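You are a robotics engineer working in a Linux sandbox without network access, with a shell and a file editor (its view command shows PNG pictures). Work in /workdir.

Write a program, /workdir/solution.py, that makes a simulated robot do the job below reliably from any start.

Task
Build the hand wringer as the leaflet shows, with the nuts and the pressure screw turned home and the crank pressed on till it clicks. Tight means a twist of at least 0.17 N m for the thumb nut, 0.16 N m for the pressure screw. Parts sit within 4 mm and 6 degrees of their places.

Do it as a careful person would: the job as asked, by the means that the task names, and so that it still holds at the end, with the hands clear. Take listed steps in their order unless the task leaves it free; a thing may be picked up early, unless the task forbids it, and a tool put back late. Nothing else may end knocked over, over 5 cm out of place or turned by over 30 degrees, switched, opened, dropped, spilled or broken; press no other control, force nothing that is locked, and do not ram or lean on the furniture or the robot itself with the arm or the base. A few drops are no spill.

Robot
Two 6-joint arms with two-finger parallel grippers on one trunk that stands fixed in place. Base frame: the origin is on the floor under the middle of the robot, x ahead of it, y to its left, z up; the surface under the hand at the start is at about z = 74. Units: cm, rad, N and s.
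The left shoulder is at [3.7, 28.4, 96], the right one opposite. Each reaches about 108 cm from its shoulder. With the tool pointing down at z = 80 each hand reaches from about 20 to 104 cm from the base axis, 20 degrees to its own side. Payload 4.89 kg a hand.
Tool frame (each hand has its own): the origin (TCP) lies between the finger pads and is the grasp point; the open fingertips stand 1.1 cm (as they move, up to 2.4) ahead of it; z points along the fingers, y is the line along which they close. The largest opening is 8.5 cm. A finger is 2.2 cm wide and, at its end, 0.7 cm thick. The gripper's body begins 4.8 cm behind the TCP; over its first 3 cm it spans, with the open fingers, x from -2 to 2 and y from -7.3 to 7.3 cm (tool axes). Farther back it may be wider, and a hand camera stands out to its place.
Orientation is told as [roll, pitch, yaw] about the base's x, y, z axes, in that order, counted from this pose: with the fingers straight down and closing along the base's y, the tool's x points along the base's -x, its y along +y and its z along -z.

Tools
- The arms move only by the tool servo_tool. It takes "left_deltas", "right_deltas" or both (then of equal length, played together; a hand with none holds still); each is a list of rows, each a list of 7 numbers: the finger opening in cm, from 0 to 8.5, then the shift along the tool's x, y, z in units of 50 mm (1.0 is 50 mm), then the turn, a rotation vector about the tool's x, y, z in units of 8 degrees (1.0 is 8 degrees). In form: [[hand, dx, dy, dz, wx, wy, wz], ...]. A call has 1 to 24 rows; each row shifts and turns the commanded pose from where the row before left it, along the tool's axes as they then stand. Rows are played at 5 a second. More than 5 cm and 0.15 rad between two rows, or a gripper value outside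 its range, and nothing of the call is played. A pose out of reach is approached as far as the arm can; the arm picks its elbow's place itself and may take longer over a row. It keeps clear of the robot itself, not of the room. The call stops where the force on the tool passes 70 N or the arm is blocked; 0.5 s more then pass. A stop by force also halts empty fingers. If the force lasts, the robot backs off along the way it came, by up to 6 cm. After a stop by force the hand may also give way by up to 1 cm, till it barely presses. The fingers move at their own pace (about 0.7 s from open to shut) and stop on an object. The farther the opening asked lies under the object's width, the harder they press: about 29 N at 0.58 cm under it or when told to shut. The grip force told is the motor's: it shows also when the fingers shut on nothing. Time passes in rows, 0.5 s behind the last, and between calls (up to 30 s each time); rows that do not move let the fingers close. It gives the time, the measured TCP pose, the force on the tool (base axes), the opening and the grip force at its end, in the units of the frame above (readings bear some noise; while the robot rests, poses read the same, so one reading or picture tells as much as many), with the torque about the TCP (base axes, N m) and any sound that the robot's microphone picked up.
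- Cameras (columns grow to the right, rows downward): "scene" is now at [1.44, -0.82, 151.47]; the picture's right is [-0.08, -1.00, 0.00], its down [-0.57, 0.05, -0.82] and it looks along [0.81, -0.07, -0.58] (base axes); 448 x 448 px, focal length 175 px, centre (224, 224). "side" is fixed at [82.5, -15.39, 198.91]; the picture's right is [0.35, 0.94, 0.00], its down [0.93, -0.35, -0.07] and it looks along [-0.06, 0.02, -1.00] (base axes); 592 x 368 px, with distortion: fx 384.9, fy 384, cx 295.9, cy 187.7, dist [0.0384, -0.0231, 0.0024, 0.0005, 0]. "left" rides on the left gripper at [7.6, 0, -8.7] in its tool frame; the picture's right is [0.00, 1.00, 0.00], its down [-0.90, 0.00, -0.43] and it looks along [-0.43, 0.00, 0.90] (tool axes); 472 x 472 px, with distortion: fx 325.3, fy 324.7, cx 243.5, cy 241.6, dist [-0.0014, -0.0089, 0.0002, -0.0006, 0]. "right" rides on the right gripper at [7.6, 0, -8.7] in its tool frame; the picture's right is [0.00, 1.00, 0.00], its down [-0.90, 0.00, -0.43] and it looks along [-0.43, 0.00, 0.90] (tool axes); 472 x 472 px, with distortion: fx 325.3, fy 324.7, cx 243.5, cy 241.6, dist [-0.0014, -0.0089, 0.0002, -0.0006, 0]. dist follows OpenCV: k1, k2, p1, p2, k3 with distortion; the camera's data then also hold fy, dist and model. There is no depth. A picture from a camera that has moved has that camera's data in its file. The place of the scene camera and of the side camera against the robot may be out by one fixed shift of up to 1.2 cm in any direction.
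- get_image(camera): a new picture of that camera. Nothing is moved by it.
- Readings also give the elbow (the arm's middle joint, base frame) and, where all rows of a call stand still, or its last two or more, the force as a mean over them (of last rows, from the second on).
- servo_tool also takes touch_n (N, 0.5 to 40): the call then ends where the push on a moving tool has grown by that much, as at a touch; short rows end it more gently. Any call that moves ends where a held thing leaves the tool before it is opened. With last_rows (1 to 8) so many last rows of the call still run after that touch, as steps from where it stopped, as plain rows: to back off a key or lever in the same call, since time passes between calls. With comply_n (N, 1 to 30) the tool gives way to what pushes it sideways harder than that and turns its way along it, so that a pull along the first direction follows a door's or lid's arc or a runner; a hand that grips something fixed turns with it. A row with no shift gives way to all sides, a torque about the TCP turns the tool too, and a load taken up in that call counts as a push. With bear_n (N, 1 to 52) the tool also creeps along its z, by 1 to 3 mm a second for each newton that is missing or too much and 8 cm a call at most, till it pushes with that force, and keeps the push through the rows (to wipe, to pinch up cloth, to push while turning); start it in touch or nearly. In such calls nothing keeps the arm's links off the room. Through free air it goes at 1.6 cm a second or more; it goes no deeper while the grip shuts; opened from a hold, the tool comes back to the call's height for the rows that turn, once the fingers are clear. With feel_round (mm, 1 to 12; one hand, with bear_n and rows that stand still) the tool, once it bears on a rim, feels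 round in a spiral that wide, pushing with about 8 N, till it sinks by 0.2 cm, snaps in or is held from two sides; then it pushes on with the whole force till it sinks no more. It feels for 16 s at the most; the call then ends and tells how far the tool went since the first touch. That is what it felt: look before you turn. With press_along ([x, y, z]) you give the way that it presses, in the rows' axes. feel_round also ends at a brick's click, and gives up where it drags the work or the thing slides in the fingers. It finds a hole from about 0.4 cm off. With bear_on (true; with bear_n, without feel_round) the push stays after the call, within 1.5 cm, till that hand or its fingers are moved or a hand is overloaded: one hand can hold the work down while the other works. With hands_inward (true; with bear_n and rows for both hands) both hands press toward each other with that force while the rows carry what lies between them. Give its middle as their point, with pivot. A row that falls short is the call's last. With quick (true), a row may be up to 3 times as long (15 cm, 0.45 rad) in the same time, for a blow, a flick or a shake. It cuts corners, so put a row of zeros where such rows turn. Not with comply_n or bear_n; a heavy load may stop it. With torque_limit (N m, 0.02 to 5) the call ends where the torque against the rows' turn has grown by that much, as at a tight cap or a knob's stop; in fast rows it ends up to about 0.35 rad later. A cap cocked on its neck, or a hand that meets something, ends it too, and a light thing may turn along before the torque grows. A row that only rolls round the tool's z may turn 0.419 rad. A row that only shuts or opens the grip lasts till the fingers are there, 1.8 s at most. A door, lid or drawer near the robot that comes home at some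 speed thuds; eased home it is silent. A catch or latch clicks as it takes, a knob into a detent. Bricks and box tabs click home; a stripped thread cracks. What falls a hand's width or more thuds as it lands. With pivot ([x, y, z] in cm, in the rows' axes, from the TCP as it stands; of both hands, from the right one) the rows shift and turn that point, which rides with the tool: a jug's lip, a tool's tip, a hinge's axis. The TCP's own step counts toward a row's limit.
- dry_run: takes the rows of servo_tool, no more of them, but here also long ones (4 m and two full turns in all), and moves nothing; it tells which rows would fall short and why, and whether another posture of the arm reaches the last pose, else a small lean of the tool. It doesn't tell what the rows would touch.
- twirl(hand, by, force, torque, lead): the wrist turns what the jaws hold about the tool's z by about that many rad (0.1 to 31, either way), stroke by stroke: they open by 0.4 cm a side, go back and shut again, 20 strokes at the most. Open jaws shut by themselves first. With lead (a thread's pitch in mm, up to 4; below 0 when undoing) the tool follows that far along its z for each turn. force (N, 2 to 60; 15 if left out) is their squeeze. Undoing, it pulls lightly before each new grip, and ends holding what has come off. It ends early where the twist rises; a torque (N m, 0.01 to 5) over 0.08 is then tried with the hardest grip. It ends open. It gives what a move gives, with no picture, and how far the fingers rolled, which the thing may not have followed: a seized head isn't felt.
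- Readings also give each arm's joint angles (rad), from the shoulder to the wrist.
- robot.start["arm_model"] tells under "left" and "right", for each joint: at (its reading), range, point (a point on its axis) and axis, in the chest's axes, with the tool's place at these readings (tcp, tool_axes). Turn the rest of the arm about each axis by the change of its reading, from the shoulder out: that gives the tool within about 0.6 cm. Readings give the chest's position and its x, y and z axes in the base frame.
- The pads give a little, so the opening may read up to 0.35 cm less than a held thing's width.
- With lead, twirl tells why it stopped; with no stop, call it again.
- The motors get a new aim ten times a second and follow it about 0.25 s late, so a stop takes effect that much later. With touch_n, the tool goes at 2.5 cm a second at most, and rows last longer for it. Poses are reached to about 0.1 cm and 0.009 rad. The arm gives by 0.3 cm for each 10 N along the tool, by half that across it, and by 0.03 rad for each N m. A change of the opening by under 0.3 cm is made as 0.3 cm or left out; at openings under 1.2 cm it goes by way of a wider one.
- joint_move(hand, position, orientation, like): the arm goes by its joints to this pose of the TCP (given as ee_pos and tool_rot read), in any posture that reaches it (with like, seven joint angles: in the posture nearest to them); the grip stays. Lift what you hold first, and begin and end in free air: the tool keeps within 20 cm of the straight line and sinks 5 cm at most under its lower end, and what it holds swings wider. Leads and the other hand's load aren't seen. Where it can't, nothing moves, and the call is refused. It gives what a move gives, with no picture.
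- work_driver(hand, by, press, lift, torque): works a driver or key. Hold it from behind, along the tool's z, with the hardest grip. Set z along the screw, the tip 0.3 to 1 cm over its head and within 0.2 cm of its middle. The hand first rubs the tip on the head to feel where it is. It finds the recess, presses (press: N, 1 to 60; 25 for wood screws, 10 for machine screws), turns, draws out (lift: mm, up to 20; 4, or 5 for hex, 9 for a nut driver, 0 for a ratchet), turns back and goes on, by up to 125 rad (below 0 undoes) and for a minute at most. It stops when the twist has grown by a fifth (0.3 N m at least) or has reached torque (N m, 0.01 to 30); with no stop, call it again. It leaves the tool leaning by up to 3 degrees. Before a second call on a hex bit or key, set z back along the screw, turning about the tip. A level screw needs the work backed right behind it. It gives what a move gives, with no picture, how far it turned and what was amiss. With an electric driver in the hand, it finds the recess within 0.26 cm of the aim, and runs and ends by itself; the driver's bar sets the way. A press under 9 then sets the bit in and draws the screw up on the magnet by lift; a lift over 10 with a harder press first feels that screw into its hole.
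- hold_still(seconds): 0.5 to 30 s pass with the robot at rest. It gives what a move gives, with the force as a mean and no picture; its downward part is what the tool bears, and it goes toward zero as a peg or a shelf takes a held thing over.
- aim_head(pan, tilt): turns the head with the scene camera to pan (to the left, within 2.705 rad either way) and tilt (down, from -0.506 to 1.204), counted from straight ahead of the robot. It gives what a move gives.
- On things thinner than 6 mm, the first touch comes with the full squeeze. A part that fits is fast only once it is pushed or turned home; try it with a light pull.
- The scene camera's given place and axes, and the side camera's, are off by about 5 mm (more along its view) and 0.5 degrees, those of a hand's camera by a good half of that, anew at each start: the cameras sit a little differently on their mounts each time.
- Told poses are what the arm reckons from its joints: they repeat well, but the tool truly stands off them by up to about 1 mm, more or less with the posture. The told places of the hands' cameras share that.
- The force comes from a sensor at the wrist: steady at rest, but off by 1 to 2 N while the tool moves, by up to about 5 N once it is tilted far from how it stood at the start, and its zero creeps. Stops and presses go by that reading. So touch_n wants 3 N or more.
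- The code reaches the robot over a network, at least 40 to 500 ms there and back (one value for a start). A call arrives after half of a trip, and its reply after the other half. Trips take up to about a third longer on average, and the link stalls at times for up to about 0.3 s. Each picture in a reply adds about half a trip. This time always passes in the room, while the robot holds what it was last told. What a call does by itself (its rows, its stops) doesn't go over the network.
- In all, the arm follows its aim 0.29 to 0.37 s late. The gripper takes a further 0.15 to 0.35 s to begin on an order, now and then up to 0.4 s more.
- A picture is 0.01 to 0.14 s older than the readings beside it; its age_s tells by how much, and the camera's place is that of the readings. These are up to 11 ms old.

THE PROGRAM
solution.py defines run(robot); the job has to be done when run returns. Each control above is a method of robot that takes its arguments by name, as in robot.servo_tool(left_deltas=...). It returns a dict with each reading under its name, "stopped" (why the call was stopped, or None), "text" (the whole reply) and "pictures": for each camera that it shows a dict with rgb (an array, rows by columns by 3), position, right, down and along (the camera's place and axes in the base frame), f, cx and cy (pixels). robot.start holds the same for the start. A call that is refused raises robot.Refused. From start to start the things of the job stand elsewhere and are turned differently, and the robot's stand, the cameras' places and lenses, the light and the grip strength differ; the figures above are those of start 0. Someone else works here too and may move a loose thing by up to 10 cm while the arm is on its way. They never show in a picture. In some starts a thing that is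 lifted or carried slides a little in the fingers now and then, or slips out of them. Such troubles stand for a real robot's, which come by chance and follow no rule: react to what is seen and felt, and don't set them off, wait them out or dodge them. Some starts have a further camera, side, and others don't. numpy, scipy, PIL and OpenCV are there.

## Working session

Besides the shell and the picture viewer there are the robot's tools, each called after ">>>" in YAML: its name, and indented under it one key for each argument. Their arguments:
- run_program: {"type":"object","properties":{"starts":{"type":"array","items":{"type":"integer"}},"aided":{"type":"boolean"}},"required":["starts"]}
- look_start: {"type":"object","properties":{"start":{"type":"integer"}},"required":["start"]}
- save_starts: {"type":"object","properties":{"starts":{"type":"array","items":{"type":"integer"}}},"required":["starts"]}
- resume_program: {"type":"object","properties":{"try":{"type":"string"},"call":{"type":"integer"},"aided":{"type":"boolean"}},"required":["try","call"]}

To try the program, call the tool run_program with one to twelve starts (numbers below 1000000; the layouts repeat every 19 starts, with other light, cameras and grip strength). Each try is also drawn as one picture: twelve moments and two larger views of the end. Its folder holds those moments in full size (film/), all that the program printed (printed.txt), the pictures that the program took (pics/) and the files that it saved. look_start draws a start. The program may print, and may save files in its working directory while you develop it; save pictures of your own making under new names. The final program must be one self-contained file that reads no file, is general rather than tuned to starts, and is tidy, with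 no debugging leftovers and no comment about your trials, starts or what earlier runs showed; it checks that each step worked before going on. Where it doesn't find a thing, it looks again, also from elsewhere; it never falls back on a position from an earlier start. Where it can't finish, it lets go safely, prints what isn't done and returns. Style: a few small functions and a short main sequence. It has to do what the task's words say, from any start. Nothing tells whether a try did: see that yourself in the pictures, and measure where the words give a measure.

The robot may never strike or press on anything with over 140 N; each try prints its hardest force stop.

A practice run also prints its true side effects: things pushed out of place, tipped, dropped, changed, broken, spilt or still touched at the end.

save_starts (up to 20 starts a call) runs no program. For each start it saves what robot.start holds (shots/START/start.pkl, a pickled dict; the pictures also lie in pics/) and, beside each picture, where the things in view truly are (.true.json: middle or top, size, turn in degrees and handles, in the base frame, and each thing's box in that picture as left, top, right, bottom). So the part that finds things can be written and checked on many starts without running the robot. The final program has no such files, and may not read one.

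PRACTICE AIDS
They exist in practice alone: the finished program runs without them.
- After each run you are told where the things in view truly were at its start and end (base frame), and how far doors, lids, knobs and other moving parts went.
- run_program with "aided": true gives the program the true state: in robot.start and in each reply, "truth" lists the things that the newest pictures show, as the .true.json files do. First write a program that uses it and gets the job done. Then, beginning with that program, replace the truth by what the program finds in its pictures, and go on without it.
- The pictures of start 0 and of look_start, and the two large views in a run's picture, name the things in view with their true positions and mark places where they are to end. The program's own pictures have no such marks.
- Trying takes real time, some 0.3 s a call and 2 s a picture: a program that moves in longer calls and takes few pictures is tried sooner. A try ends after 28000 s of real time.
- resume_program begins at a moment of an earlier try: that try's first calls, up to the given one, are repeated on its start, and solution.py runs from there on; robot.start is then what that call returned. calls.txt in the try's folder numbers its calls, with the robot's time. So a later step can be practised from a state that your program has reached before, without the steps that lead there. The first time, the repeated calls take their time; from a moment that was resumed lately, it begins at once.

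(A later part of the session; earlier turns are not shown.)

```bash
cd /workdir && cat src/a_geometry.py src/b_parts.py
```

```text
import contextlib
import functools
import itertools

import cv2
import numpy as np
from scipy.spatial import ConvexHull
from scipy.spatial.transform import Rotation

X, Y, Z = np.eye(3)
PI = np.pi


# ---------------------------------------------------------------- poses (4 x 4 matrices, cm and rad)

def pose(place=(0, 0, 0), turn=(0, 0, 0)):
    """The pose with this place and this rotation vector."""
    T = np.eye(4)
    T[:3, :3] = cv2.Rodrigues(np.array(turn, float))[0]
    T[:3, 3] = place
    return T


def shift(x=0.0, y=0.0, z=0.0):
    return pose((x, y, z))


def spin(axis, angle):
    return pose(turn=angle * axis)


def inv(T):
    out = np.eye(4)
    out[:3, :3] = T[:3, :3].T
    out[:3, 3] = -T[:3, :3].T @ T[:3, 3]
    return out


def apply(T, points):
    return np.asarray(points, float) @ T[:3, :3].T + T[:3, 3]


def turn_of(T):
    return Rotation.from_matrix(T[:3, :3]).as_rotvec()


def yaw_of(T):
    return np.arctan2(T[1, 0], T[0, 0])


def wrap(angle, period=2 * PI):
    return (angle + period / 2) % period - period / 2


def unit(v):
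    return v / np.maximum(np.linalg.norm(v, axis=-1, keepdims=True), 1e-12)


def gap(A, B):
    """The distance and the angle between two poses."""
    return np.linalg.norm(A[:3, 3] - B[:3, 3]), np.linalg.norm(turn_of(inv(A) @ B))


# ---------------------------------------------------------------- shapes

def box(xs, ys, zs):
    return np.array(list(itertools.product(xs, ys, zs)), float)


def prism(axis, span, outline):
    """An outline in the two other axes, drawn out along an axis (0, 1 or 2)."""
    return np.array([np.insert(np.array(p, float), axis, s) for s in span for p in outline])


def lathe(axis, profile, centre=(0, 0), sides=24):
    """A round piece about an axis from (radius, height) pairs."""
    a = np.arange(sides) * 2 * PI / sides
    circle = np.c_[np.cos(a), np.sin(a)]
    return np.vstack([prism(axis, [h], r * circle + centre) for r, h in profile])


def mirrored(pieces, *axes):
    for axis in axes:
        pieces = pieces + [p * (1 - 2 * np.eye(3)[axis]) for p in pieces]
    return pieces


class Shape:
    """A rigid thing: convex pieces, flat rings drawn on them (holes, rims) and points along all edges.

    An edge is sharp where the cosine between its faces is under `crease`; the others show only in outline.
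    """

    def __init__(self, pieces, rings=(), step=0.25, crease=0.9):
        self.corners = np.vstack(list(pieces) + list(rings))
        self.low, self.high = self.corners.min(0), self.corners.max(0)
        self.centre = (self.low + self.high) / 2
        self.radius = np.linalg.norm(self.corners - self.centre, axis=1).max()
        self.planes, edges, first = [], [], 0
        for piece in pieces:
            hull = ConvexHull(piece)
            self.planes.append(np.unique(hull.equations.round(5), axis=0))
            for f, g in ((f, g) for f, near in enumerate(hull.neighbors) for g in near if f < g):
                n, m = hull.equations[[f, g], :3]
                if n @ m < 0.9995:
                    edges.append((*(np.intersect1d(*hull.simplices[[f, g]]) + first), n, m, n @ m < crease, False))
            first += len(piece)
        for ring in rings:
            n = unit(np.cross(ring[1] - ring[0], ring[2] - ring[0]))
            edges += [(first + k, first + (k + 1) % len(ring), n, -n, True, True) for k in range(len(ring))]
            first += len(ring)
        self.all_planes, self.firsts = np.vstack(self.planes), np.cumsum([0, *map(len, self.planes[:-1])])
        self.sample_edges(*map(np.array, zip(*edges)), step)
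        inner = np.random.default_rng(0).uniform(self.low, self.high, (1000, 3))
        self.inner = inner[self.depth(inner) > 0.05][:60]
        probes = np.vstack([self.corners, self.points, self.inner[:20]])
        self.probes = probes[np.unique(np.round(probes / 0.5), axis=0, return_index=True)[1]]

    def sample_edges(self, i, j, n, m, sharp, drawn, step):
        run = self.corners[j] - self.corners[i]
        length = np.linalg.norm(run, axis=1)
        count = np.ceil(length / step).astype(int)
        e = np.repeat(np.arange(len(i)), count)
        t = np.concatenate([(np.arange(c) + 0.5) / c for c in count])
        points, along = self.corners[i[e]] + t[:, None] * run[e], unit(run)[e]
        side = np.cross(along, n[e])
        angles = np.arange(16) * PI / 8 + 0.1
        filled = sum(self.depth(points + 0.02 * (np.cos(a) * n[e] + np.sin(a) * side)) > 0 for a in angles)
        own = np.arccos(np.clip(np.sum(n[e] * m[e], 1), -1, 1)) < 0.46
        keep = drawn[e] | ((filled < 15) & ((filled != 8) | own))
        e = e[keep]
        self.points, self.along, self.faces = points[keep], along[keep], np.array([n[e], m[e]])
        self.sharp, self.drawn, self.length = sharp[e], drawn[e], (length / count)[e]
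        self.ends, self.t = (i[e], j[e]), t[keep]  # dev

    def resting(self, turn):
        """The pose of the shape, turned by a rotation vector, lying on the plane z = 0 with its middle over the origin."""
        T = pose(turn=turn)
        return shift(*-apply(T, self.centre)[:2], -apply(T, self.corners)[:, 2].min()) @ T

    def depth(self, points):
        """How far points lie inside (below zero: about how far outside)."""
        outside = self.all_planes[:, :3] @ points.T + self.all_planes[:, 3:]
        return -np.maximum.reduceat(outside, self.firsts).min(0)

    def distance(self, points, within):
        """About how far the nearest of the points is from the shape, if that is less than `within`."""
        near = np.all((points > self.low - within) & (points < self.high + within), axis=1)
        return min(within, -self.depth(points[near]).max()) if near.any() else within

    def hides(self, eye, points, slack=0.04):
        """Which points are hidden from the eye by this shape (all in its own axes)."""
        rays = points - eye
        reach = np.linalg.norm(rays, axis=1)
        rays = rays / reach[:, None]
        hidden = np.zeros(len(points), bool)
        near = np.flatnonzero(np.linalg.norm(np.cross(rays, self.centre - eye), axis=1) < self.radius)
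        for p in self.planes if len(near) else ():
            slope = rays[near] @ p[:, :3].T
            t = -(p[:, :3] @ eye + p[:, 3] + slack) / np.where(np.abs(slope) < 1e-9, 1e-9, slope)
            enter, leave = np.where(slope < 0, t, 0).max(1), np.where(slope >= 0, t, 1e9).min(1)
            hidden[near] |= enter < np.minimum(leave, reach[near])
        return hidden

    def facing(self, eye):
        """The edge points that would show from the eye if nothing stood in the way."""
        a, b = np.sum(self.faces * (eye - self.points), axis=2) > 0
        return np.flatnonzero((a != b) | (self.sharp & a))


def clearance(these, those, within=3.0):
    """The least distance between two lists of (shape, pose), if that is less than `within`."""
    for (a, A), (b, B) in itertools.product(these, those):
        between = inv(B) @ A
        if np.linalg.norm(apply(between, a.centre) - b.centre) < a.radius + b.radius + within:
            within = b.distance(apply(between, a.probes), within)
            within = a.distance(apply(inv(between), b.probes), within)
    return within


# ---------------------------------------------------------------- the shapes of the parts and of the hand
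# A part's axes are the frame's once it is fitted: x toward the crank, y to the back, z up.

def ring(axis, radius, height, centre=(0, 0)):
    return lathe(axis, [(radius, height)], centre)


def frame_shape():
    post = np.vstack([box((10.2, 12.2), (1.55, 3.35), (1.45, 18.78)), box((10.4, 12.0), (1.75, 3.15), (19.18,))])
    stud = lathe(2, [(0.29, 19.18), (0.29, 21.8)], (11.2, 2.45), 12)
    bracket = prism(0, (10.6, 11.8), [(3.35, 8.25), (8.3, 8.25), (8.3, 7.47), (3.35, 4.2)])
    gusset = prism(0, (10.6, 11.8), [(3.35, 1.45), (6.57, 1.45), (3.35, 6.9)])
    pin = lathe(2, [(0.33, 8.25), (0.33, 9.46)], (11.2, 6.2), 12)
    sill = box((10.2, 12.2), (-1.55, 1.55), (1.45, 6.9))
    side_rib = prism(0, (-6.05, 6.05), [(2.9, 1.45), (3.29, 1.45), (3.29, 2.07)])
    end_rib = prism(1, (-1.78, 1.78), [(8.6, 1.45), (9.24, 1.45), (9.24, 2.07)])
    base = [box((-13.5, 13.5), (-7, 7), (0.42, 1.45)), box((-8, 8), (-2, 2), (0, 0.42))]
    return Shape(base + mirrored([post, stud, bracket, gusset, pin], 0, 1)
                 + mirrored([sill, end_rib], 0) + mirrored([side_rib], 1))


def bearing_shape(height, groove_over, groove_under):
    low, high = 0.6 * groove_under, height - 0.6 * groove_over
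    cheek = [(1.5, 0), (1.5, height), (0.63 + 0.3 * groove_over, height), (0.63, high + 0.17 * groove_over),
             (0.63, low - 0.2 * groove_under), (0.63 + 0.3 * groove_under, 0)]
    return Shape([box((-1.46, 1.46), (-0.63, 0.63), (low, high))] + mirrored([prism(0, (-1.46, 1.46), cheek)], 1)
                 + mirrored([box((1.05, 1.46), (1.5, 2.1), (0, height))], 0, 1), step=0.15)


def pan_shape():
    def rim(a, b, r, z):
        turns = [(k * PI / 2 + t, k) for k in range(4) for t in np.linspace(0, PI / 2, 5)]
        return np.array([((a - r) * (1, -1, -1, 1)[k] + r * np.cos(t), (b - r) * (1, 1, -1, -1)[k] + r * np.sin(t), z)
                         for t, k in turns])
    return Shape([np.vstack([rim(8.5, 2.8, 0.55, 1.8), rim(8.38, 2.69, 0.55, 0)])], [rim(8.22, 2.52, 0.35, 1.8)])


def roller_shape(crank_end):
    return Shape([lathe(0, [(1.75, -8), (1.9, -7.85), (1.9, 7.85), (1.75, 8)]), lathe(0, [(0.83, -9.6), (0.83, 9.6)]),
                  lathe(0, [(0.55, -13.1), (0.55, crank_end)])])


def leaflet_shape():
    card = prism(0, (-21.1, 21.1), [(-9.4, 0), (-7.4, 0), (6.0, 27.5)])
    return Shape([card, box((-21.1, 21.1), (-9.3, 9.6), (0, 0.1))], step=0.5)


def cradle_shape():
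    return Shape([box((-7, 7), (-6.3, 6.3), (0, 0.8))] + mirrored([box((5, 6.6), (-6.3, 6.3), (0, 2.6))], 0), step=0.5)


def spring_shape():
    back = [(0, 2.6), (2.2, 2.6), (5.0, 2.27), (7.46, 1.68), (9.6, 1.0), (13.13, 1.0)]
    leaf = [prism(1, (-1.3, 1.3), [a, b, (b[0], b[1] - 0.48), (a[0], a[1] - 0.48)]) for a, b in zip(back, back[1:])]
    hook = prism(1, (-1.3, 1.3), [(13.13, 1.0), (13.38, 0.7), (13.38, 0), (13.15, 0), (13.1, 0.52)])
    return Shape(mirrored(leaf + [hook], 0) + [lathe(2, [(0.3, 2.6), (0.3, 3.2)], sides=12)])


def bridge_shape():
    arm = prism(1, (-1.4, 1.4), [(0, 0), (0, 1.85), (9.8, 1.2), (9.8, 0)])
    return Shape(mirrored([box((9.8, 12.6), (-3.6, 3.6), (0, 1.2)), arm], 0) + [lathe(2, [(1.8, 0), (1.8, 2.0)])],
                 mirrored([ring(2, 0.44, 1.2, (11.2, 2.45))], 0, 1) + [ring(2, 0.69, 2.0)])


def board_shape():
    return Shape([box((-12.4, 12.4), (-2.2, 2.2), (0, 1.1))], mirrored([ring(2, 0.57, 1.1, (11.2, 0))], 0))


def nut_shape():
    return Shape([lathe(2, [(1.22, 0.4), (1.22, 1.5)]), lathe(2, [(0.97, 0), (0.97, 0.4)])], [ring(2, 0.3, 1.5)], 0.15)


def screw_shape():
    bar = np.vstack([box((-x, x), (-y, y), (5.22 - z, 5.22 + z))
                     for x, y, z in ((2.53, 0.23, 0.52), (2.3, 0.46, 0.52), (2.3, 0.23, 0.75))])
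    return Shape([bar, lathe(2, [(0.88, 4.02), (0.88, 5.78)]),
                  lathe(2, [(0.3, 0), (0.46, 0.3), (0.46, 4.02)], sides=16)], step=0.15, crease=0.4)


def crank_shape():
    handle = lathe(0, [(0.85, 0.5), (1.09, 1.45), (1.09, 4.65), (0.64, 5.5)], (0, -6))
    return Shape([lathe(0, [(1.05, -1.7), (1.05, 0.5)]), box((-0.5, 0.5), (-0.6, 0.6), (-6, 0)),
                  lathe(0, [(0.89, -0.5), (0.89, 0.5)], (0, -6)), handle], [ring(0, 0.77, -1.7)], 0.15)


def knuckle(opening):
    """The y and z of a finger's knuckle in the tool's axes."""
    out = opening / 2 - 0.57
    return 1.32 + out, np.sqrt(5.749 ** 2 - out ** 2) - 7.75


def fingertip(opening):
    """How far the fingertips stand ahead of the TCP."""
    return knuckle(opening)[1] + 4.45


@functools.lru_cache(maxsize=None)
def hand_shape(opening, camera=True):
    y, z = knuckle(opening)
    pad = box((-1.1, 1.1), (opening / 2, opening / 2 + 0.8), (z + 0.7, z + 4.45))
    finger = prism(0, (-1.35, 1.35), [(y - 0.6, z - 0.5), (y - 0.55, z + 0.7), (y, z + 3.2), (y + 0.55, z + 3.0),
                                      (y + 2.4, z - 0.3), (y + 2.3, z - 1.2)])
    links = prism(0, (-1.95, 1.95), [(0.7, -7.8), (y - 0.6, z + 0.2), (y, z + 0.6), (y + 0.6, z + 0.2),
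                                     (y + 2.4, z - 0.6), (6.8, -6.4), (6.8, -9.2), (3, -9.2)])
    body = [box((-3, 3), (-3.9, 3.9), (-9, -6.4)), lathe(2, [(5.7, -14.5), (5.7, -8.2)], sides=12),
            lathe(2, [(4.3, -20), (4.3, -14.5)], sides=8)]
    return Shape(mirrored([pad, finger, links], 1) + body + camera * [box((3, 9.6), (-2.2, 2.2), (-12.5, -7.7))],
                 step=0.5)


def pads_shape(opening):
    """Just those edges of the two pads that the hand's camera sees sharply."""
    y, z = opening / 2, knuckle(opening)[1] + 0.7
    pads = Shape(mirrored([box((-1.1, 1.1), (y + 0.15, y + 0.66), (z, z + 3.41)),
                           box((-1.1, 1.1), (y, y + 0.15), (z, z + 3.76))], 1), step=0.1)
    side, ahead = np.abs(pads.points[:, 1]) - y, pads.points[:, 2] - z
    strip = (side > 0.14) & (pads.points[:, 0] > 1.09) & (ahead < 3.42)
    far_edge = (side < 0.01) & (pads.points[:, 0] < -1.09) & (ahead > 0.1) & (ahead < 3.1)
    tip = (side < 0.01) & (np.abs(pads.points[:, 0]) < 0.55) & (ahead > 3.7)
    pads.length = pads.length * (strip | far_edge | tip)
    return pads


UPRIGHT, ON_SIDE, ON_END, OVERTURNED = 0 * X, PI / 2 * X, PI / 2 * Y, PI * X


class Kind:
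    """A kind of thing.

    `colour` is how it looks on a table top of the colour WOOD. `rests` are the ways it may lie; it is laid out in
    one of the first `usual` of them, raised by `lift`. `pinches` are the ways to hold it, the best first, each as a
    point, the line along which the pads close, and the width there. `alike` are the turns after which it fits its
    seat as before.
    """

    def __init__(self, name, shape, count, colour, pinches=(), alike=(), rests=(UPRIGHT,), usual=1, lift=0.0):
        self.name, self.shape, self.count, self.colour = name, shape, count, colour
        self.pinches, self.alike, self.rests = pinches, alike, [shape.resting(turn) for turn in rests]
        self.usual_rests = [shift(z=lift) @ rest for rest in self.rests[:usual]]


def turns(axis, count):
    return [spin(axis, 2 * PI * k / count) for k in range(count)]


def pinches(points, axis, width):
    return [(np.array(point, float), axis, width) for point in points]


def along(xs, z, width):
    return pinches([(x, 0, z) for x in xs], Y, width)


def all_round(z, width):
    return [(z * Z, turn[:3, 0], width) for turn in turns(Z, 12)[:6]]


def bearing(name, colour, height, grooves, grip_at):
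    return Kind(name, bearing_shape(height, *grooves), 2, colour,
                pinches([(0, 0, grip_at)], X, 2.92) + pinches([(0, 0, height / 2)], Y, 4.2), HALF_TURNS,
                (UPRIGHT, ON_SIDE, ON_END, OVERTURNED))


WOOD, BASE_TOP = (225, 170, 110), 1.45
HALF_TURNS, ANY_TURN, ROLLS = turns(Z, 2), turns(Z, 12), [spin(X, 0.2 * k) for k in range(-3, 4)]
ANY_WAY, BAR_DOWN = (UPRIGHT, ON_SIDE, OVERTURNED), (spin(Z, 0.17), spin(Z, -0.17))
FRAME = Kind("frame", frame_shape(), 1, (74, 97, 75), pinches(box((-11.2, 11.2), (-6.4, 6.4), (7.5,)), X, 1.2))
LEAFLET = Kind("leaflet", leaflet_shape(), 1, (196, 177, 151))
STAND = Kind("screw stand", Shape([lathe(2, [(2.4, 0), (2.4, 2.38)])], [ring(2, 0.61, 2.38)]), 1, (193, 142, 91))
CRADLE = Kind("roller cradle", cradle_shape(), 1, WOOD)
PAN = Kind("drip pan", pan_shape(), 1, (231, 214, 191), along((0, -2, 2, -6, 6), 1.65, 5.55), HALF_TURNS, ANY_WAY)
BRONZE = bearing("bronze bearing", (185, 134, 48), 1.8, (True, False), 1.2)
MIDDLE = bearing("middle bearing", (219, 173, 118), 3.8, (True, True), 2.8)
TOP = bearing("top bearing", (90, 80, 72), 2.2, (False, True), 1.8)
DRIVE_ROLLER = Kind("drive roller", roller_shape(15.6), 1, (171, 161, 150), along((0.3, -0.7, 1.3), -0.3, 3.8), ROLLS,
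                    lift=0.77)
TOP_ROLLER = Kind("top roller", roller_shape(13.1), 1, (245, 224, 190), along((0, -1, 1), -0.3, 3.8),
                  [a @ b for a in HALF_TURNS for b in ROLLS], lift=0.77)
SPRING = Kind("leaf spring", spring_shape(), 1, (74, 68, 67),
              along((0, -1.7, 1.7, -3.4, 3.4), 2.0, 2.6) + pinches([(-1.6, 0, 2.36), (1.6, 0, 2.36)], Z, 0.48), HALF_TURNS, ANY_WAY)
CUP = Kind("thrust cup", Shape([lathe(2, [(1.19, 0), (1.19, 1.38)])], [ring(2, 0.36, 0)], 0.15), 1, (198, 150, 60),
           all_round(1.05, 2.38), ANY_TURN, ANY_WAY)
BRIDGE = Kind("bridge", bridge_shape(), 1, (102, 130, 102), along((0,), 1.1, 3.6) + along((-3.2, 3.2), 1.0, 2.8), HALF_TURNS, ANY_WAY)
NUT = Kind("thumb nut", nut_shape(), 4, (209, 191, 175), all_round(1.1, 2.44), ANY_TURN, ANY_WAY)
SCREW = Kind("pressure screw", screw_shape(), 1, (82, 72, 64),
             [(z * Z, roll[:3, 0], 0.9) for z in (2.6, 2.0) for roll in BAR_DOWN] + pinches([(0, 0, 5.4)], Y, 1.76)
             + pinches([(-2.1, 0, 5.21), (2.1, 0, 5.21)], Z, 1.48), ANY_TURN,
             [turn_of(pose(turn=ON_SIDE) @ roll) for roll in BAR_DOWN] + [UPRIGHT], 3)
BOARD = Kind("feed board", board_shape(), 2, (252, 212, 156), along((0, -3, 3, -9, 9), 0.95, 4.4), HALF_TURNS)
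CRANK = Kind("crank", crank_shape(), 1, (164, 146, 100),
             pinches([(0, 0, -3.3), (0, 0, -2.6)], X, 1.0) + pinches([(2.6, 0, -6)], Z, 2.18),
             [spin(X, 0.2 * k) for k in range(-8, 9)], (ON_SIDE, -ON_SIDE, -ON_END), 2)
CRANK_HANDLE = np.array([3.6, 0, -6]), Y, 2.18
WORK_ROOM = Shape([box((-15, 25), (-9.5, 9.5), (1.2, 20))], step=1.0)
BRASS = BRONZE, CUP
PARTS = [PAN, BRONZE, DRIVE_ROLLER, MIDDLE, TOP_ROLLER, TOP, SPRING, CUP, BRIDGE, NUT, SCREW, BOARD, CRANK]
```

```bash
cd /workdir && cat src/c_vision.py src/d_arms.py
```

```text
# ---------------------------------------------------------------- pictures and edge fitting

def camera_pose(picture):
    T = shift(*picture["position"])
    T[:3, :3] = Rotation.from_matrix(np.array([picture[k] for k in ("right", "down", "along")]).T).as_matrix()
    return T


class View:
    """A picture, the pose of its camera, and the shapes of the hand that took it."""

    def __init__(self, picture, camera, blockers=()):
        self.rgb = np.ascontiguousarray(picture["rgb"], np.uint8)
        self.focal = np.array([picture["f"], picture.get("fy", picture["f"])])
        self.middle = np.array([picture["cx"], picture["cy"]])
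        self.dist = np.array(picture.get("dist", np.zeros(5)), float)
        self.pose, self.blockers = camera, list(blockers)

    def project(self, points):
        k1, k2, p1, p2, k3 = self.dist
        points = apply(inv(self.pose), points)
        depth = np.maximum(points[..., 2], 1e-3)
        x, y = np.clip(points[..., 0] / depth, -2, 2), np.clip(points[..., 1] / depth, -2, 2)
        r = x * x + y * y
        u = x * k + 2 * p1 * x * y + p2 * (r + 2 * x * x)
        v = y * k + 2 * p2 * x * y + p1 * (r + 2 * y * y)
        return np.stack([u, v], -1) * self.focal + self.middle

    def holds(self, uv, border=4):
        return np.all((uv > border) & (uv < np.array(self.rgb.shape[1::-1]) - 1 - border), axis=-1)

    def clear(self, points, others=()):
        """Which points are in the picture and hidden neither by the hand nor by the others."""
        free = self.holds(self.project(points))
        for things, slack in ((self.blockers, -0.05), (others, 0.04)):
            for shape, T in things:
                back = inv(T)
                free[free] = ~shape.hides(apply(back, self.pose[:3, 3]), apply(back, points[free]), slack)
        return free

    def edges(self, shape, T, others=()):
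        """The indices of the shape's edge points that show in this picture."""
        front = shape.facing(apply(inv(T), self.pose[:3, 3]))
        return front[self.clear(apply(T, shape.points[front]), [(shape, T), *others])]

    @functools.lru_cache(maxsize=8)
    def slopes(self):
        smooth = cv2.GaussianBlur(np.float32(self.rgb), (0, 0), 0.6)
        return [cv2.Scharr(smooth, -1, *d) / 32 for d in ((1, 0), (0, 1))]

    def profiles(self, uv, normals, steps):
        """At steps along each normal: the colour slope across the edge, and how clear an edge that is (0 to 1)."""
        places = (uv[:, None] + steps[:, None] * normals[:, None]).astype(np.float32)
        gx, gy = (cv2.remap(g, places, None, cv2.INTER_CUBIC) for g in self.slopes())
        nx, ny = normals[:, 0, None, None], normals[:, 1, None, None]
        across = np.linalg.norm(gx * nx + gy * ny, axis=2)
        clearness = np.clip(across - np.linalg.norm(gy * nx - gx * ny, axis=2) - 1.2, 0, None)
        return across, clearness / (clearness + 6)


class Outline:
    """The edges of a shape as one picture should show them."""

    def __init__(self, view, shape, T, seen):
        self.view, self.points = view, apply(T, shape.points[seen])
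        self.uv = view.project(self.points)
        run = (view.project(self.points + 0.01 * shape.along[seen] @ T[:3, :3].T) - self.uv) / 0.01
        self.normals, self.lengthwise = unit(run[:, ::-1] * (1, -1)), np.abs(shape.along[seen, 0]) > 0.8
        self.weights = np.minimum(np.linalg.norm(run, axis=1) * shape.length[seen], 6) / 6

    def levers(self, axes):
        """How far each edge moves in the picture per shift and turn of the shape in these axes."""
        moves = [(self.view.project(self.points + 0.01 * a) - self.uv) / 0.01 for a in axes[:3, :3].T]
        slide = np.stack([np.sum(m * self.normals, 1) for m in moves], 1)
        return np.hstack([slide, np.cross(apply(inv(axes), self.points), slide)])

    def ridges(self, reach):
        """Steps along the normals, the clearness of the edges that peak there, and their exact offsets."""
        steps = np.arange(-reach - 0.5, reach + 0.6, 0.5)
        across, clearness = self.view.profiles(self.uv, self.normals, steps)
        left, mid, right = across[:, :-2], across[:, 1:-1], across[:, 2:]
        fine = np.clip(0.25 * (right - left) / np.maximum(2 * mid - left - right, 1e-6), -0.25, 0.25)
        return clearness[:, 1:-1] * ((mid >= left) & (mid > right)), steps[1:-1] + fine

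    def nearest(self, reach):
        """For each point the offset of the likeliest true edge, and that edge's clearness."""
        clearness, offsets = self.ridges(reach)
        best = np.arange(len(offsets)), np.argmax(clearness * np.exp(-0.5 * (offsets / reach) ** 2), axis=1)
        return offsets[best], clearness[best]


SAMPLES = np.random.default_rng(0).normal(size=(3000, 6))


def rough_steps(outlines, axes, spread, count):
    """The few shifts and turns within the spread that lay the outlines best onto edges."""
    levers = np.vstack([o.levers(axes) for o in outlines])
    weights = np.concatenate([o.weights for o in outlines])
    swing = np.sqrt(np.average(np.square(levers) @ np.square(spread), weights=weights))
    reach = int(np.clip(3 * swing, 4, 40))
    ridges = np.vstack([o.ridges(reach)[0] for o in outlines]).astype(np.float32)
    some = slice(None, None, 1 + len(weights) // 400)
    levers, weights, ridges = levers[some], weights[some] / weights[some].sum(), ridges[some]

    def merits(steps, blur):
        soft = cv2.GaussianBlur(cv2.dilate(ridges, np.ones((1, 1 + 2 * int(blur)))), (0, 1), blur, sigmaY=0.01)
        at = np.clip(np.round(2 * (steps @ levers.T + reach)).astype(int), 0, soft.shape[1] - 1)
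        return soft[np.arange(len(soft)), at] @ weights * np.exp(-0.01 * np.sum(np.square(steps / spread), 1))

    steps = 1.2 * SAMPLES * spread
    steps = steps[np.argsort(-merits(steps, max(2.0, 0.4 * swing)))[:4 * count]]
    for scale in 0.3, 0.15, 0.07:
        tries = steps[:, None] + scale * SAMPLES[:150] * spread
        found = merits(tries.reshape(-1, 6), max(1.5, scale * swing)).reshape(len(steps), -1)
        steps = tries[np.arange(len(steps)), found.argmax(1)]
    chosen = []
    for step in steps[np.argsort(-found.max(1))]:
        if all(np.sqrt(np.square(levers @ (step - other)) @ weights) > 1.2 for other in chosen):
            chosen.append(step)
    return chosen[:count]


class Fit:
    """Moves a shape till its edges lie on those in the pictures.

    `sights` are (view, shape) pairs, `T` is where the shape should be, and `spread` tells how far it may be
    from there, as a shift and a turn in `axes`. Gives `pose`, `evidence` (edge length), `score` (0 to 1) and
    `end_score`, which leaves out the edges that would fit just as well with the thing shifted along its length.
    """

    def __init__(self, sights, T, axes, spread, others=(), tries=3):
        self.start, self.axes, self.spread, self.others = T, axes, np.maximum(spread, 1e-5), others
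        self.pose, self.score, self.end_score, self.evidence, self.step = T, 0.0, 0.0, 0.0, np.zeros(6)
        self.sights = self.in_sight(sights, T)
        if not self.sights:
            return
        steps = rough_steps(self.outlines(self.step), axes, self.spread, tries)
        self.step = max((self.refine(step, (2.5, 2, 1.5)) for step in steps), key=self.merit)
        self.sights = self.in_sight(sights, self.moved(self.step))
        if self.sights:
            self.step = self.refine(self.step, (2, 1.5, 1.5))
            self.pose = self.moved(self.step)
            outlines = self.outlines(self.step)
            (self.score, self.evidence), (share, length) = agreement(outlines), agreement(outlines, 0)
            self.end_score = share if length > 6 else self.score
            self.end_length = length  # dev

    def in_sight(self, sights, T):
        seen = [(view, shape, view.edges(shape, T, self.others)) for view, shape in sights]
        return [(view, shape, edges) for view, shape, edges in seen if np.count_nonzero(shape.length[edges]) >= 12]

    def moved(self, step):
        return self.axes @ pose(step[:3], step[3:]) @ inv(self.axes) @ self.start

    def outlines(self, step):
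        return [Outline(view, shape, self.moved(step), seen) for view, shape, seen in self.sights]

    def merit(self, step):
        return agreement(self.outlines(step))[0] * np.exp(-0.01 * np.sum(np.square(step / self.spread)))

    def refine(self, step, reaches):
        for reach in reaches:
            matrix, pull = np.diag(self.spread ** -2), -step / self.spread ** 2
            for outline in self.outlines(step):
                offsets, clearness = outline.nearest(reach)
                weights = 3 * outline.weights * clearness / (1 + (offsets / (0.4 * reach)) ** 2) ** 2
                levers = outline.levers(self.axes)
                matrix, pull = matrix + levers.T * weights @ levers, pull + levers.T @ (weights * offsets)
            step = step + np.linalg.solve(matrix, pull)
        return step


def agreement(outlines, lengthwise=1):
    """The share of the outlines that lies on clear edges, and their length. Edges along the shape's x may be left out."""
    hits = length = 0.0
    for outline in outlines:
        weights, (offsets, clearness) = outline.weights * np.where(outline.lengthwise, lengthwise, 1), outline.nearest(1.5)
        hits, length = hits + weights @ (clearness * np.exp(-0.5 * (offsets / 0.7) ** 2)), length + weights.sum()
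    return hits / max(length, 1e-6), length


# ---------------------------------------------------------------- the arms

DOWN = spin(Y, PI)
FULL_STRETCH, FULL_ROLL = 80.3, 2.95


class Trouble(Exception):
    """A step didn't go as it should. `thing` is the one whose place is in doubt, if any."""

    def __init__(self, what, thing=None):
        super().__init__(what)
        self.thing = thing


def raised(T, height):
    return shift(z=height) @ T


def pointing_down(T):
    return T @ pose(turn=Rotation.align_vectors([-T[2, :3]], [Z])[0].as_rotvec())


def between(A, B, share):
    T = A @ pose(turn=share * turn_of(inv(A) @ B))
    T[:3, 3] += share * (B[:3, 3] - A[:3, 3])
    return T


def line(A, B, step=3.5, swing=0.13):
    """The poses on the straight way from A to B, without A."""
    length, angle = gap(A, B)
    count = int(max(1, np.ceil(length / step), np.ceil(angle / swing)))
    return [between(A, B, k / count) for k in range(1, count + 1)]


class Posture:
    """How an arm stands when its tool is at a pose: `stretch` (shoulder to wrist), `roll` and `joints`."""

    def __init__(self, side, T):
        self.base, wrist = np.array([6.0, 42.0 * side, 96.0]), apply(T, -24.2 * Z)
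        out = wrist - self.base
        self.radius = np.hypot(*out[:2])
        self.pan = np.arctan2(out[1], out[0]) + side * np.arcsin(min(1.0, 13.4 / self.radius))
        across = np.array([-np.sin(self.pan), np.cos(self.pan), 0])
        axis = unit(np.cross(T[:3, 2], across))
        inner = wrist - 10 * axis
        outer = inner + 13.4 * side * across
        self.stretch = np.linalg.norm(outer - self.base)
        self.roll = np.arctan2(T[:3, 1] @ axis, -T[:3, 0] @ axis)
        bend = np.arccos(np.clip((39.2 ** 2 + self.stretch ** 2 - 42.5 ** 2) / (78.4 * self.stretch), -1, 1))
        forearm = apply(spin(across, bend), unit(self.base - outer))
        self.joints = np.array([wrist, (wrist + inner) / 2, inner, (inner + outer) / 2, outer,
                                *(outer + k * forearm for k in (8, 16, 24))])
        self.sound = (self.stretch < FULL_STRETCH and self.radius > 28 and abs(self.roll) < FULL_ROLL
                      and abs(T[:3, 2] @ across) < 0.845 and (inner[0] > 22 or inner[2] > 88))


def strain(hand, T):
    """How awkward a pose is for the arm."""
    posture = Posture(hand.side, T)
    if not posture.sound:
        return np.inf
    return max(0, posture.stretch - 74) / 6 + max(0, abs(posture.roll) - 1.7) + 0.05 * abs(posture.roll)


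class Hand:
    """One arm with its gripper and camera. `aim` is the pose last commanded, `hold` that of the held thing in it."""

    def __init__(self, bench, name):
        self.bench, self.robot, self.name, self.side = bench, bench.robot, name, 1 if name == "left" else -1
        self.aim, self.opening, self.held, self.hold, self.gripped = self.pose, 8.5, None, None, 0.0
        self.told_mount = inv(self.pose) @ camera_pose(self.robot.start["pictures"][name])
        self.mount, self.gain = self.told_mount, 1.0

    def reading(self, what):
        return np.array(self.bench.reply[f"{self.name}_{what}"])

    @property
    def pose(self):
        T = shift(*self.reading("ee_pos"))
        T[:3, :3] = Rotation.from_euler("xyz", self.reading("tool_rot")).as_matrix()
        return T @ DOWN

    @property
    def width(self):
        return round(float(self.reading("opening")), 1)

    def rows(self, poses):
        moves = [inv(A) @ B for A, B in zip([self.aim, *poses], poses)]
        self.aim = poses[-1]
        return [[float(v) for v in (self.opening, *move[:3, 3] / 5, *np.degrees(turn_of(move)) / 8)] for move in moves]

    def play(self, poses, opening=None, **options):
        """Sends the tool through the poses. Gives the reason if it was stopped on the way."""
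        self.opening = self.opening if opening is None else float(np.clip(opening, 0, 8.5))
        return self.bench.play({self: poses}, **options)

    def check_load(self):
        if self.held:
            thing = self.held
            thing.pose = self.pose @ self.hold
            if self.reading("opening") < self.gripped - 0.45:
                self.held = None
                raise Trouble(f"the {thing.kind.name} slipped out of the fingers", thing)

    def move(self, goal, step=3.5, **options):
        return self.play(line(self.aim, goal, step), **options)

    def grip(self, opening):
        """Sets the fingers and gives the opening that they reach."""
        self.play([self.aim] * 3, opening)
        return float(self.reading("opening"))

    def look(self):
        """Lets the arm settle and takes a picture. The view also carries the hand and its pose."""
        self.bench.reply = self.robot.hold_still(seconds=0.5)
        self.aim = self.pose
        self.check_load()
        picture = self.robot.get_image(camera=self.name)["pictures"][self.name]
        tool = camera_pose(picture) @ inv(self.told_mount)
        view = View(picture, tool @ self.mount, [(hand_shape(self.width, False), tool)])
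        view.hand, view.tool, view.opening = self, tool, float(self.reading("opening"))
        log_view(self, view)  # dev
        return view

    def calibrate(self):
        """Finds how the camera truly sits on the hand, from the finger pads at three openings."""
        sights = []
        for opening in 2.5, 5.5, 8.5:
            self.grip(opening)
            view = self.look()
            view.pose, view.blockers = self.mount, []
            sights.append((view, pads_shape(view.opening)))
        fit = Fit(sights, np.eye(4), self.mount, [0.25, 0.25, 0.4, 0.005, 0.005, 0.005], tries=5)
        note("calibrate", self.name, fit.step.round(4), round(fit.score, 2))  # dev
        if fit.score > 0.55:
            self.mount = inv(fit.pose) @ self.mount
        return fit.score > 0.55

    def room(self, T, opening, obstacles, within=3.0):
        """The clearance of the arm, the hand and its load at a pose; below zero where the arm can't go."""
        posture = Posture(self.side, T)
        if not posture.sound:
            return -9.0
        body = [(hand_shape(round(opening, 1)), T)] + ([(self.held.shape, T @ self.hold)] if self.held else [])
        for shape, place in obstacles:
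            within = shape.distance(apply(inv(place), posture.joints), within + 6) - 6
        lowest = min(posture.joints[:, 2].min() - 6, *(apply(P, shape.corners)[:, 2].min() for shape, P in body))
        return min(clearance(body, obstacles, within), 4 * (lowest - self.bench.table))

    def can_pass(self, poses, opening, obstacles, need):
        return all(self.room(T, opening, obstacles, need + 0.1) > need for T in poses)

    def within_reach(self, T):
        """The pose, drawn toward the shoulder as far as the arm needs."""
        for _ in range(40):
            posture = Posture(self.side, T)
            if posture.stretch < FULL_STRETCH - 0.5:
                break
            T = shift(*unit((posture.base - T[:3, 3]) * (1, 1, 0))) @ T
        return T

    def sweep(self, A, B, step):
        """Like a line, but slow downward, and the wrist rolls the way round that its joint allows."""
        first, last = Posture(self.side, A).roll, Posture(self.side, B).roll
        level_a, level_b = A @ spin(Z, -first), B @ spin(Z, -last)
        length, angle = gap(level_a, level_b)
        count = int(np.ceil(max(1, length / step, (A[2, 3] - B[2, 3]) / 1.6, (angle + abs(last - first)) / 0.135)))
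        levels = [between(level_a, level_b, k / count) for k in range(1, count + 1)]
        return [T @ spin(Z, first + k / count * (last - first)) for k, T in enumerate(levels, 1)]

    def route(self, goal, opening):
        """A clear way to the goal that stays as low as it can, or None."""
        obstacles, width = self.bench.obstacles(self.held), self.width if self.held else opening
        obstacles += [(hand_shape(other.width), other.pose) for other in self.bench.hands if other is not self]
        ends = [(T, self.room(T, width, obstacles)) for T in (self.aim, goal)]

        def clear(T, margin):
            need = min([margin] + [room - 0.25 + 0.08 * margin * gap(T, end)[0] for end, room in ends])
            return self.room(T, width, obstacles, margin + 0.1) > need

        heights = [0.0, *np.arange(max(self.aim[2, 3], goal[2, 3]), self.bench.table + 50, 4)]
        paces, either = ((2.0, 3.5), (0.5, 1.2)), (False, True)
        for (margin, step), upright, backing, height in itertools.product(paces, either, either, heights):
            first, last = (T @ shift(z=-7 * (backing and room < 3)) for T, room in ends)
            high = [self.within_reach(raised(T, height - T[2, 3])) if height > T[2, 3] else T for T in (first, last)]
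            across = [self.within_reach(pointing_down(T)) for T in high if upright]
            stops = [self.aim, first, high[0], *across, high[1], last, goal]
            legs = [self.sweep(A, B, step) for A, B in zip(stops, stops[1:]) if sum(gap(A, B)) > 1e-4]
            if all(clear(T, margin) for leg in legs for T in leg):
                return [T for leg in legs for T in leg + leg[-1:]] or [goal]
        return None

    def stay_low(self, goal):
        """Takes the load level toward a higher goal as far as the way is clear, so that it has not far to fall."""
        obstacles, ways = self.bench.obstacles(self.held) + [(WORK_ROOM, self.bench.frame.pose)], []
        for start in (raised(self.aim, lift) for lift in (0, 1.5, 3)):
            way = [start, *self.sweep(start, raised(goal, start[2, 3] - goal[2, 3]), 3.5)]
            ways.append(list(itertools.takewhile(lambda T: self.room(T, self.width, obstacles) > 2, way)))
        way = max(ways, key=len)
        if len(way) > 2 and self.play(way):
            raise Trouble(f"the {self.name} hand was held up on its way")

    def travel(self, goal, opening=None, alone=True):
        """Goes to a pose in free air, round all that is known to stand in the way. The other hand makes room."""
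        for other in self.bench.hands:
            if alone and other is not self:
                other.park()
        if self.held and goal[2, 3] > self.aim[2, 3] + 6:
            self.stay_low(goal)
        way = self.route(goal, self.opening if opening is None else opening)
        if way is None:
            raise Trouble(f"the {self.name} hand finds no clear way")
        stopped = self.play(way, opening)
        if stopped or gap(self.pose, goal)[0] > 1.0:
            self.aim = self.pose
            raise Trouble(f"the {self.name} hand was held up on its way ({stopped})")

    def park(self):
        aside = pose((42, 58 * self.side, self.bench.table + 36), 0.3 * self.side * Z) @ DOWN
        if gap(self.aim, aside)[0] > 2:
            self.travel(aside, alone=False)

    def viewpoint(self, eye, target):
        """How far from the wish, and at which pose of the tool, the camera can best look from the eye at the target."""
        along, roll, obstacles = unit(np.subtract(target, eye)), Posture(self.side, self.aim).roll, self.bench.obstacles()
        camera = shift(*eye)
        camera[:3, :3] = Rotation.align_vectors([along], [Z])[0].as_matrix()
        poses = [self.within_reach(camera @ turn @ inv(self.mount)) for turn in turns(Z, 12)]
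        return min(((np.linalg.norm(apply(T, self.mount[:3, 3]) - eye) + strain(self, T)
                     + 0.5 * abs(Posture(self.side, T).roll - roll) + 1e3 * (self.room(T, 8.5, obstacles) < 2), T)
                    for T in poses), key=lambda option: option[0])


class Thing:
    """A thing on the bench. Once it is in the frame, `seat` is its pose in the frame's axes."""

    def __init__(self, kind, T):
        self.kind, self.shape, self.pose, self.seat = kind, kind.shape, T, None


class Bench:
    """The robot's two hands, and what is known of the table and the things on it."""

    def __init__(self, robot):
        self.robot, self.reply, self.table, self.things = robot, robot.start, 74.0, []
        self.frame = self.rim = None
        self.hands = [Hand(self, "left"), Hand(self, "right")]

    def place_of(self, thing):
        return thing.pose if thing.seat is None else self.frame.pose @ thing.seat

    def loose(self, *kinds):
        return [thing for thing in self.things if thing.kind in kinds and thing.seat is None]

    def part_at(self, kind, seat):
        """The part of this kind that has been put on or over the seat, or has fallen right into it, if any."""
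        for thing, turn in itertools.product(self.loose(kind), kind.alike):
            if np.less(gap(thing.pose, self.frame.pose @ seat @ turn), (0.35, 0.27 if kind.alike is ANY_TURN else 0.11)).all():
                thing.seat = seat @ turn
        return next((thing for thing in self.things if thing.kind is kind and thing.seat is not None
                     and np.linalg.norm((thing.seat - seat)[:2, 3]) < 2), None)

    def missing(self, kind):
        return kind.count - sum(thing.kind is kind for thing in self.things)

    def obstacles(self, *but):
        return [(thing.shape, self.place_of(thing)) for thing in self.things if thing not in but]

    def play(self, ways, **options):
        """Sends one hand or both through their poses. Gives the reason if they were stopped on the way."""
        for k in range(0, max(map(len, ways.values())), 24):
            rows = {hand.name + "_deltas": hand.rows(poses[k:k + 24]) for hand, poses in ways.items()}
            self.reply = self.robot.servo_tool(**rows, **options)
            for hand in ways:
                hand.aim = hand.pose if self.reply["stopped"] else hand.aim
                log(hand, len(rows[hand.name + "_deltas"]), options)  # dev
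                hand.check_load()
            if self.reply["stopped"]:
                return self.reply["stopped"]
        return None

    def look_from(self, eye, target):
        """A picture from about that place, by the free hand that gets there best."""
        options = [(*hand.viewpoint(eye, target), hand) for hand in self.hands if not hand.held]
        cost, T, hand = min(options, key=lambda o: o[0] + 0.02 * gap(o[1], o[2].aim)[0] - 2 * (o[2].side * eye[1] > 0))
        if cost > 1e3:
            raise Trouble("no hand can get a look from there")
        hand.travel(T, 8.5)
        return hand.look()
```

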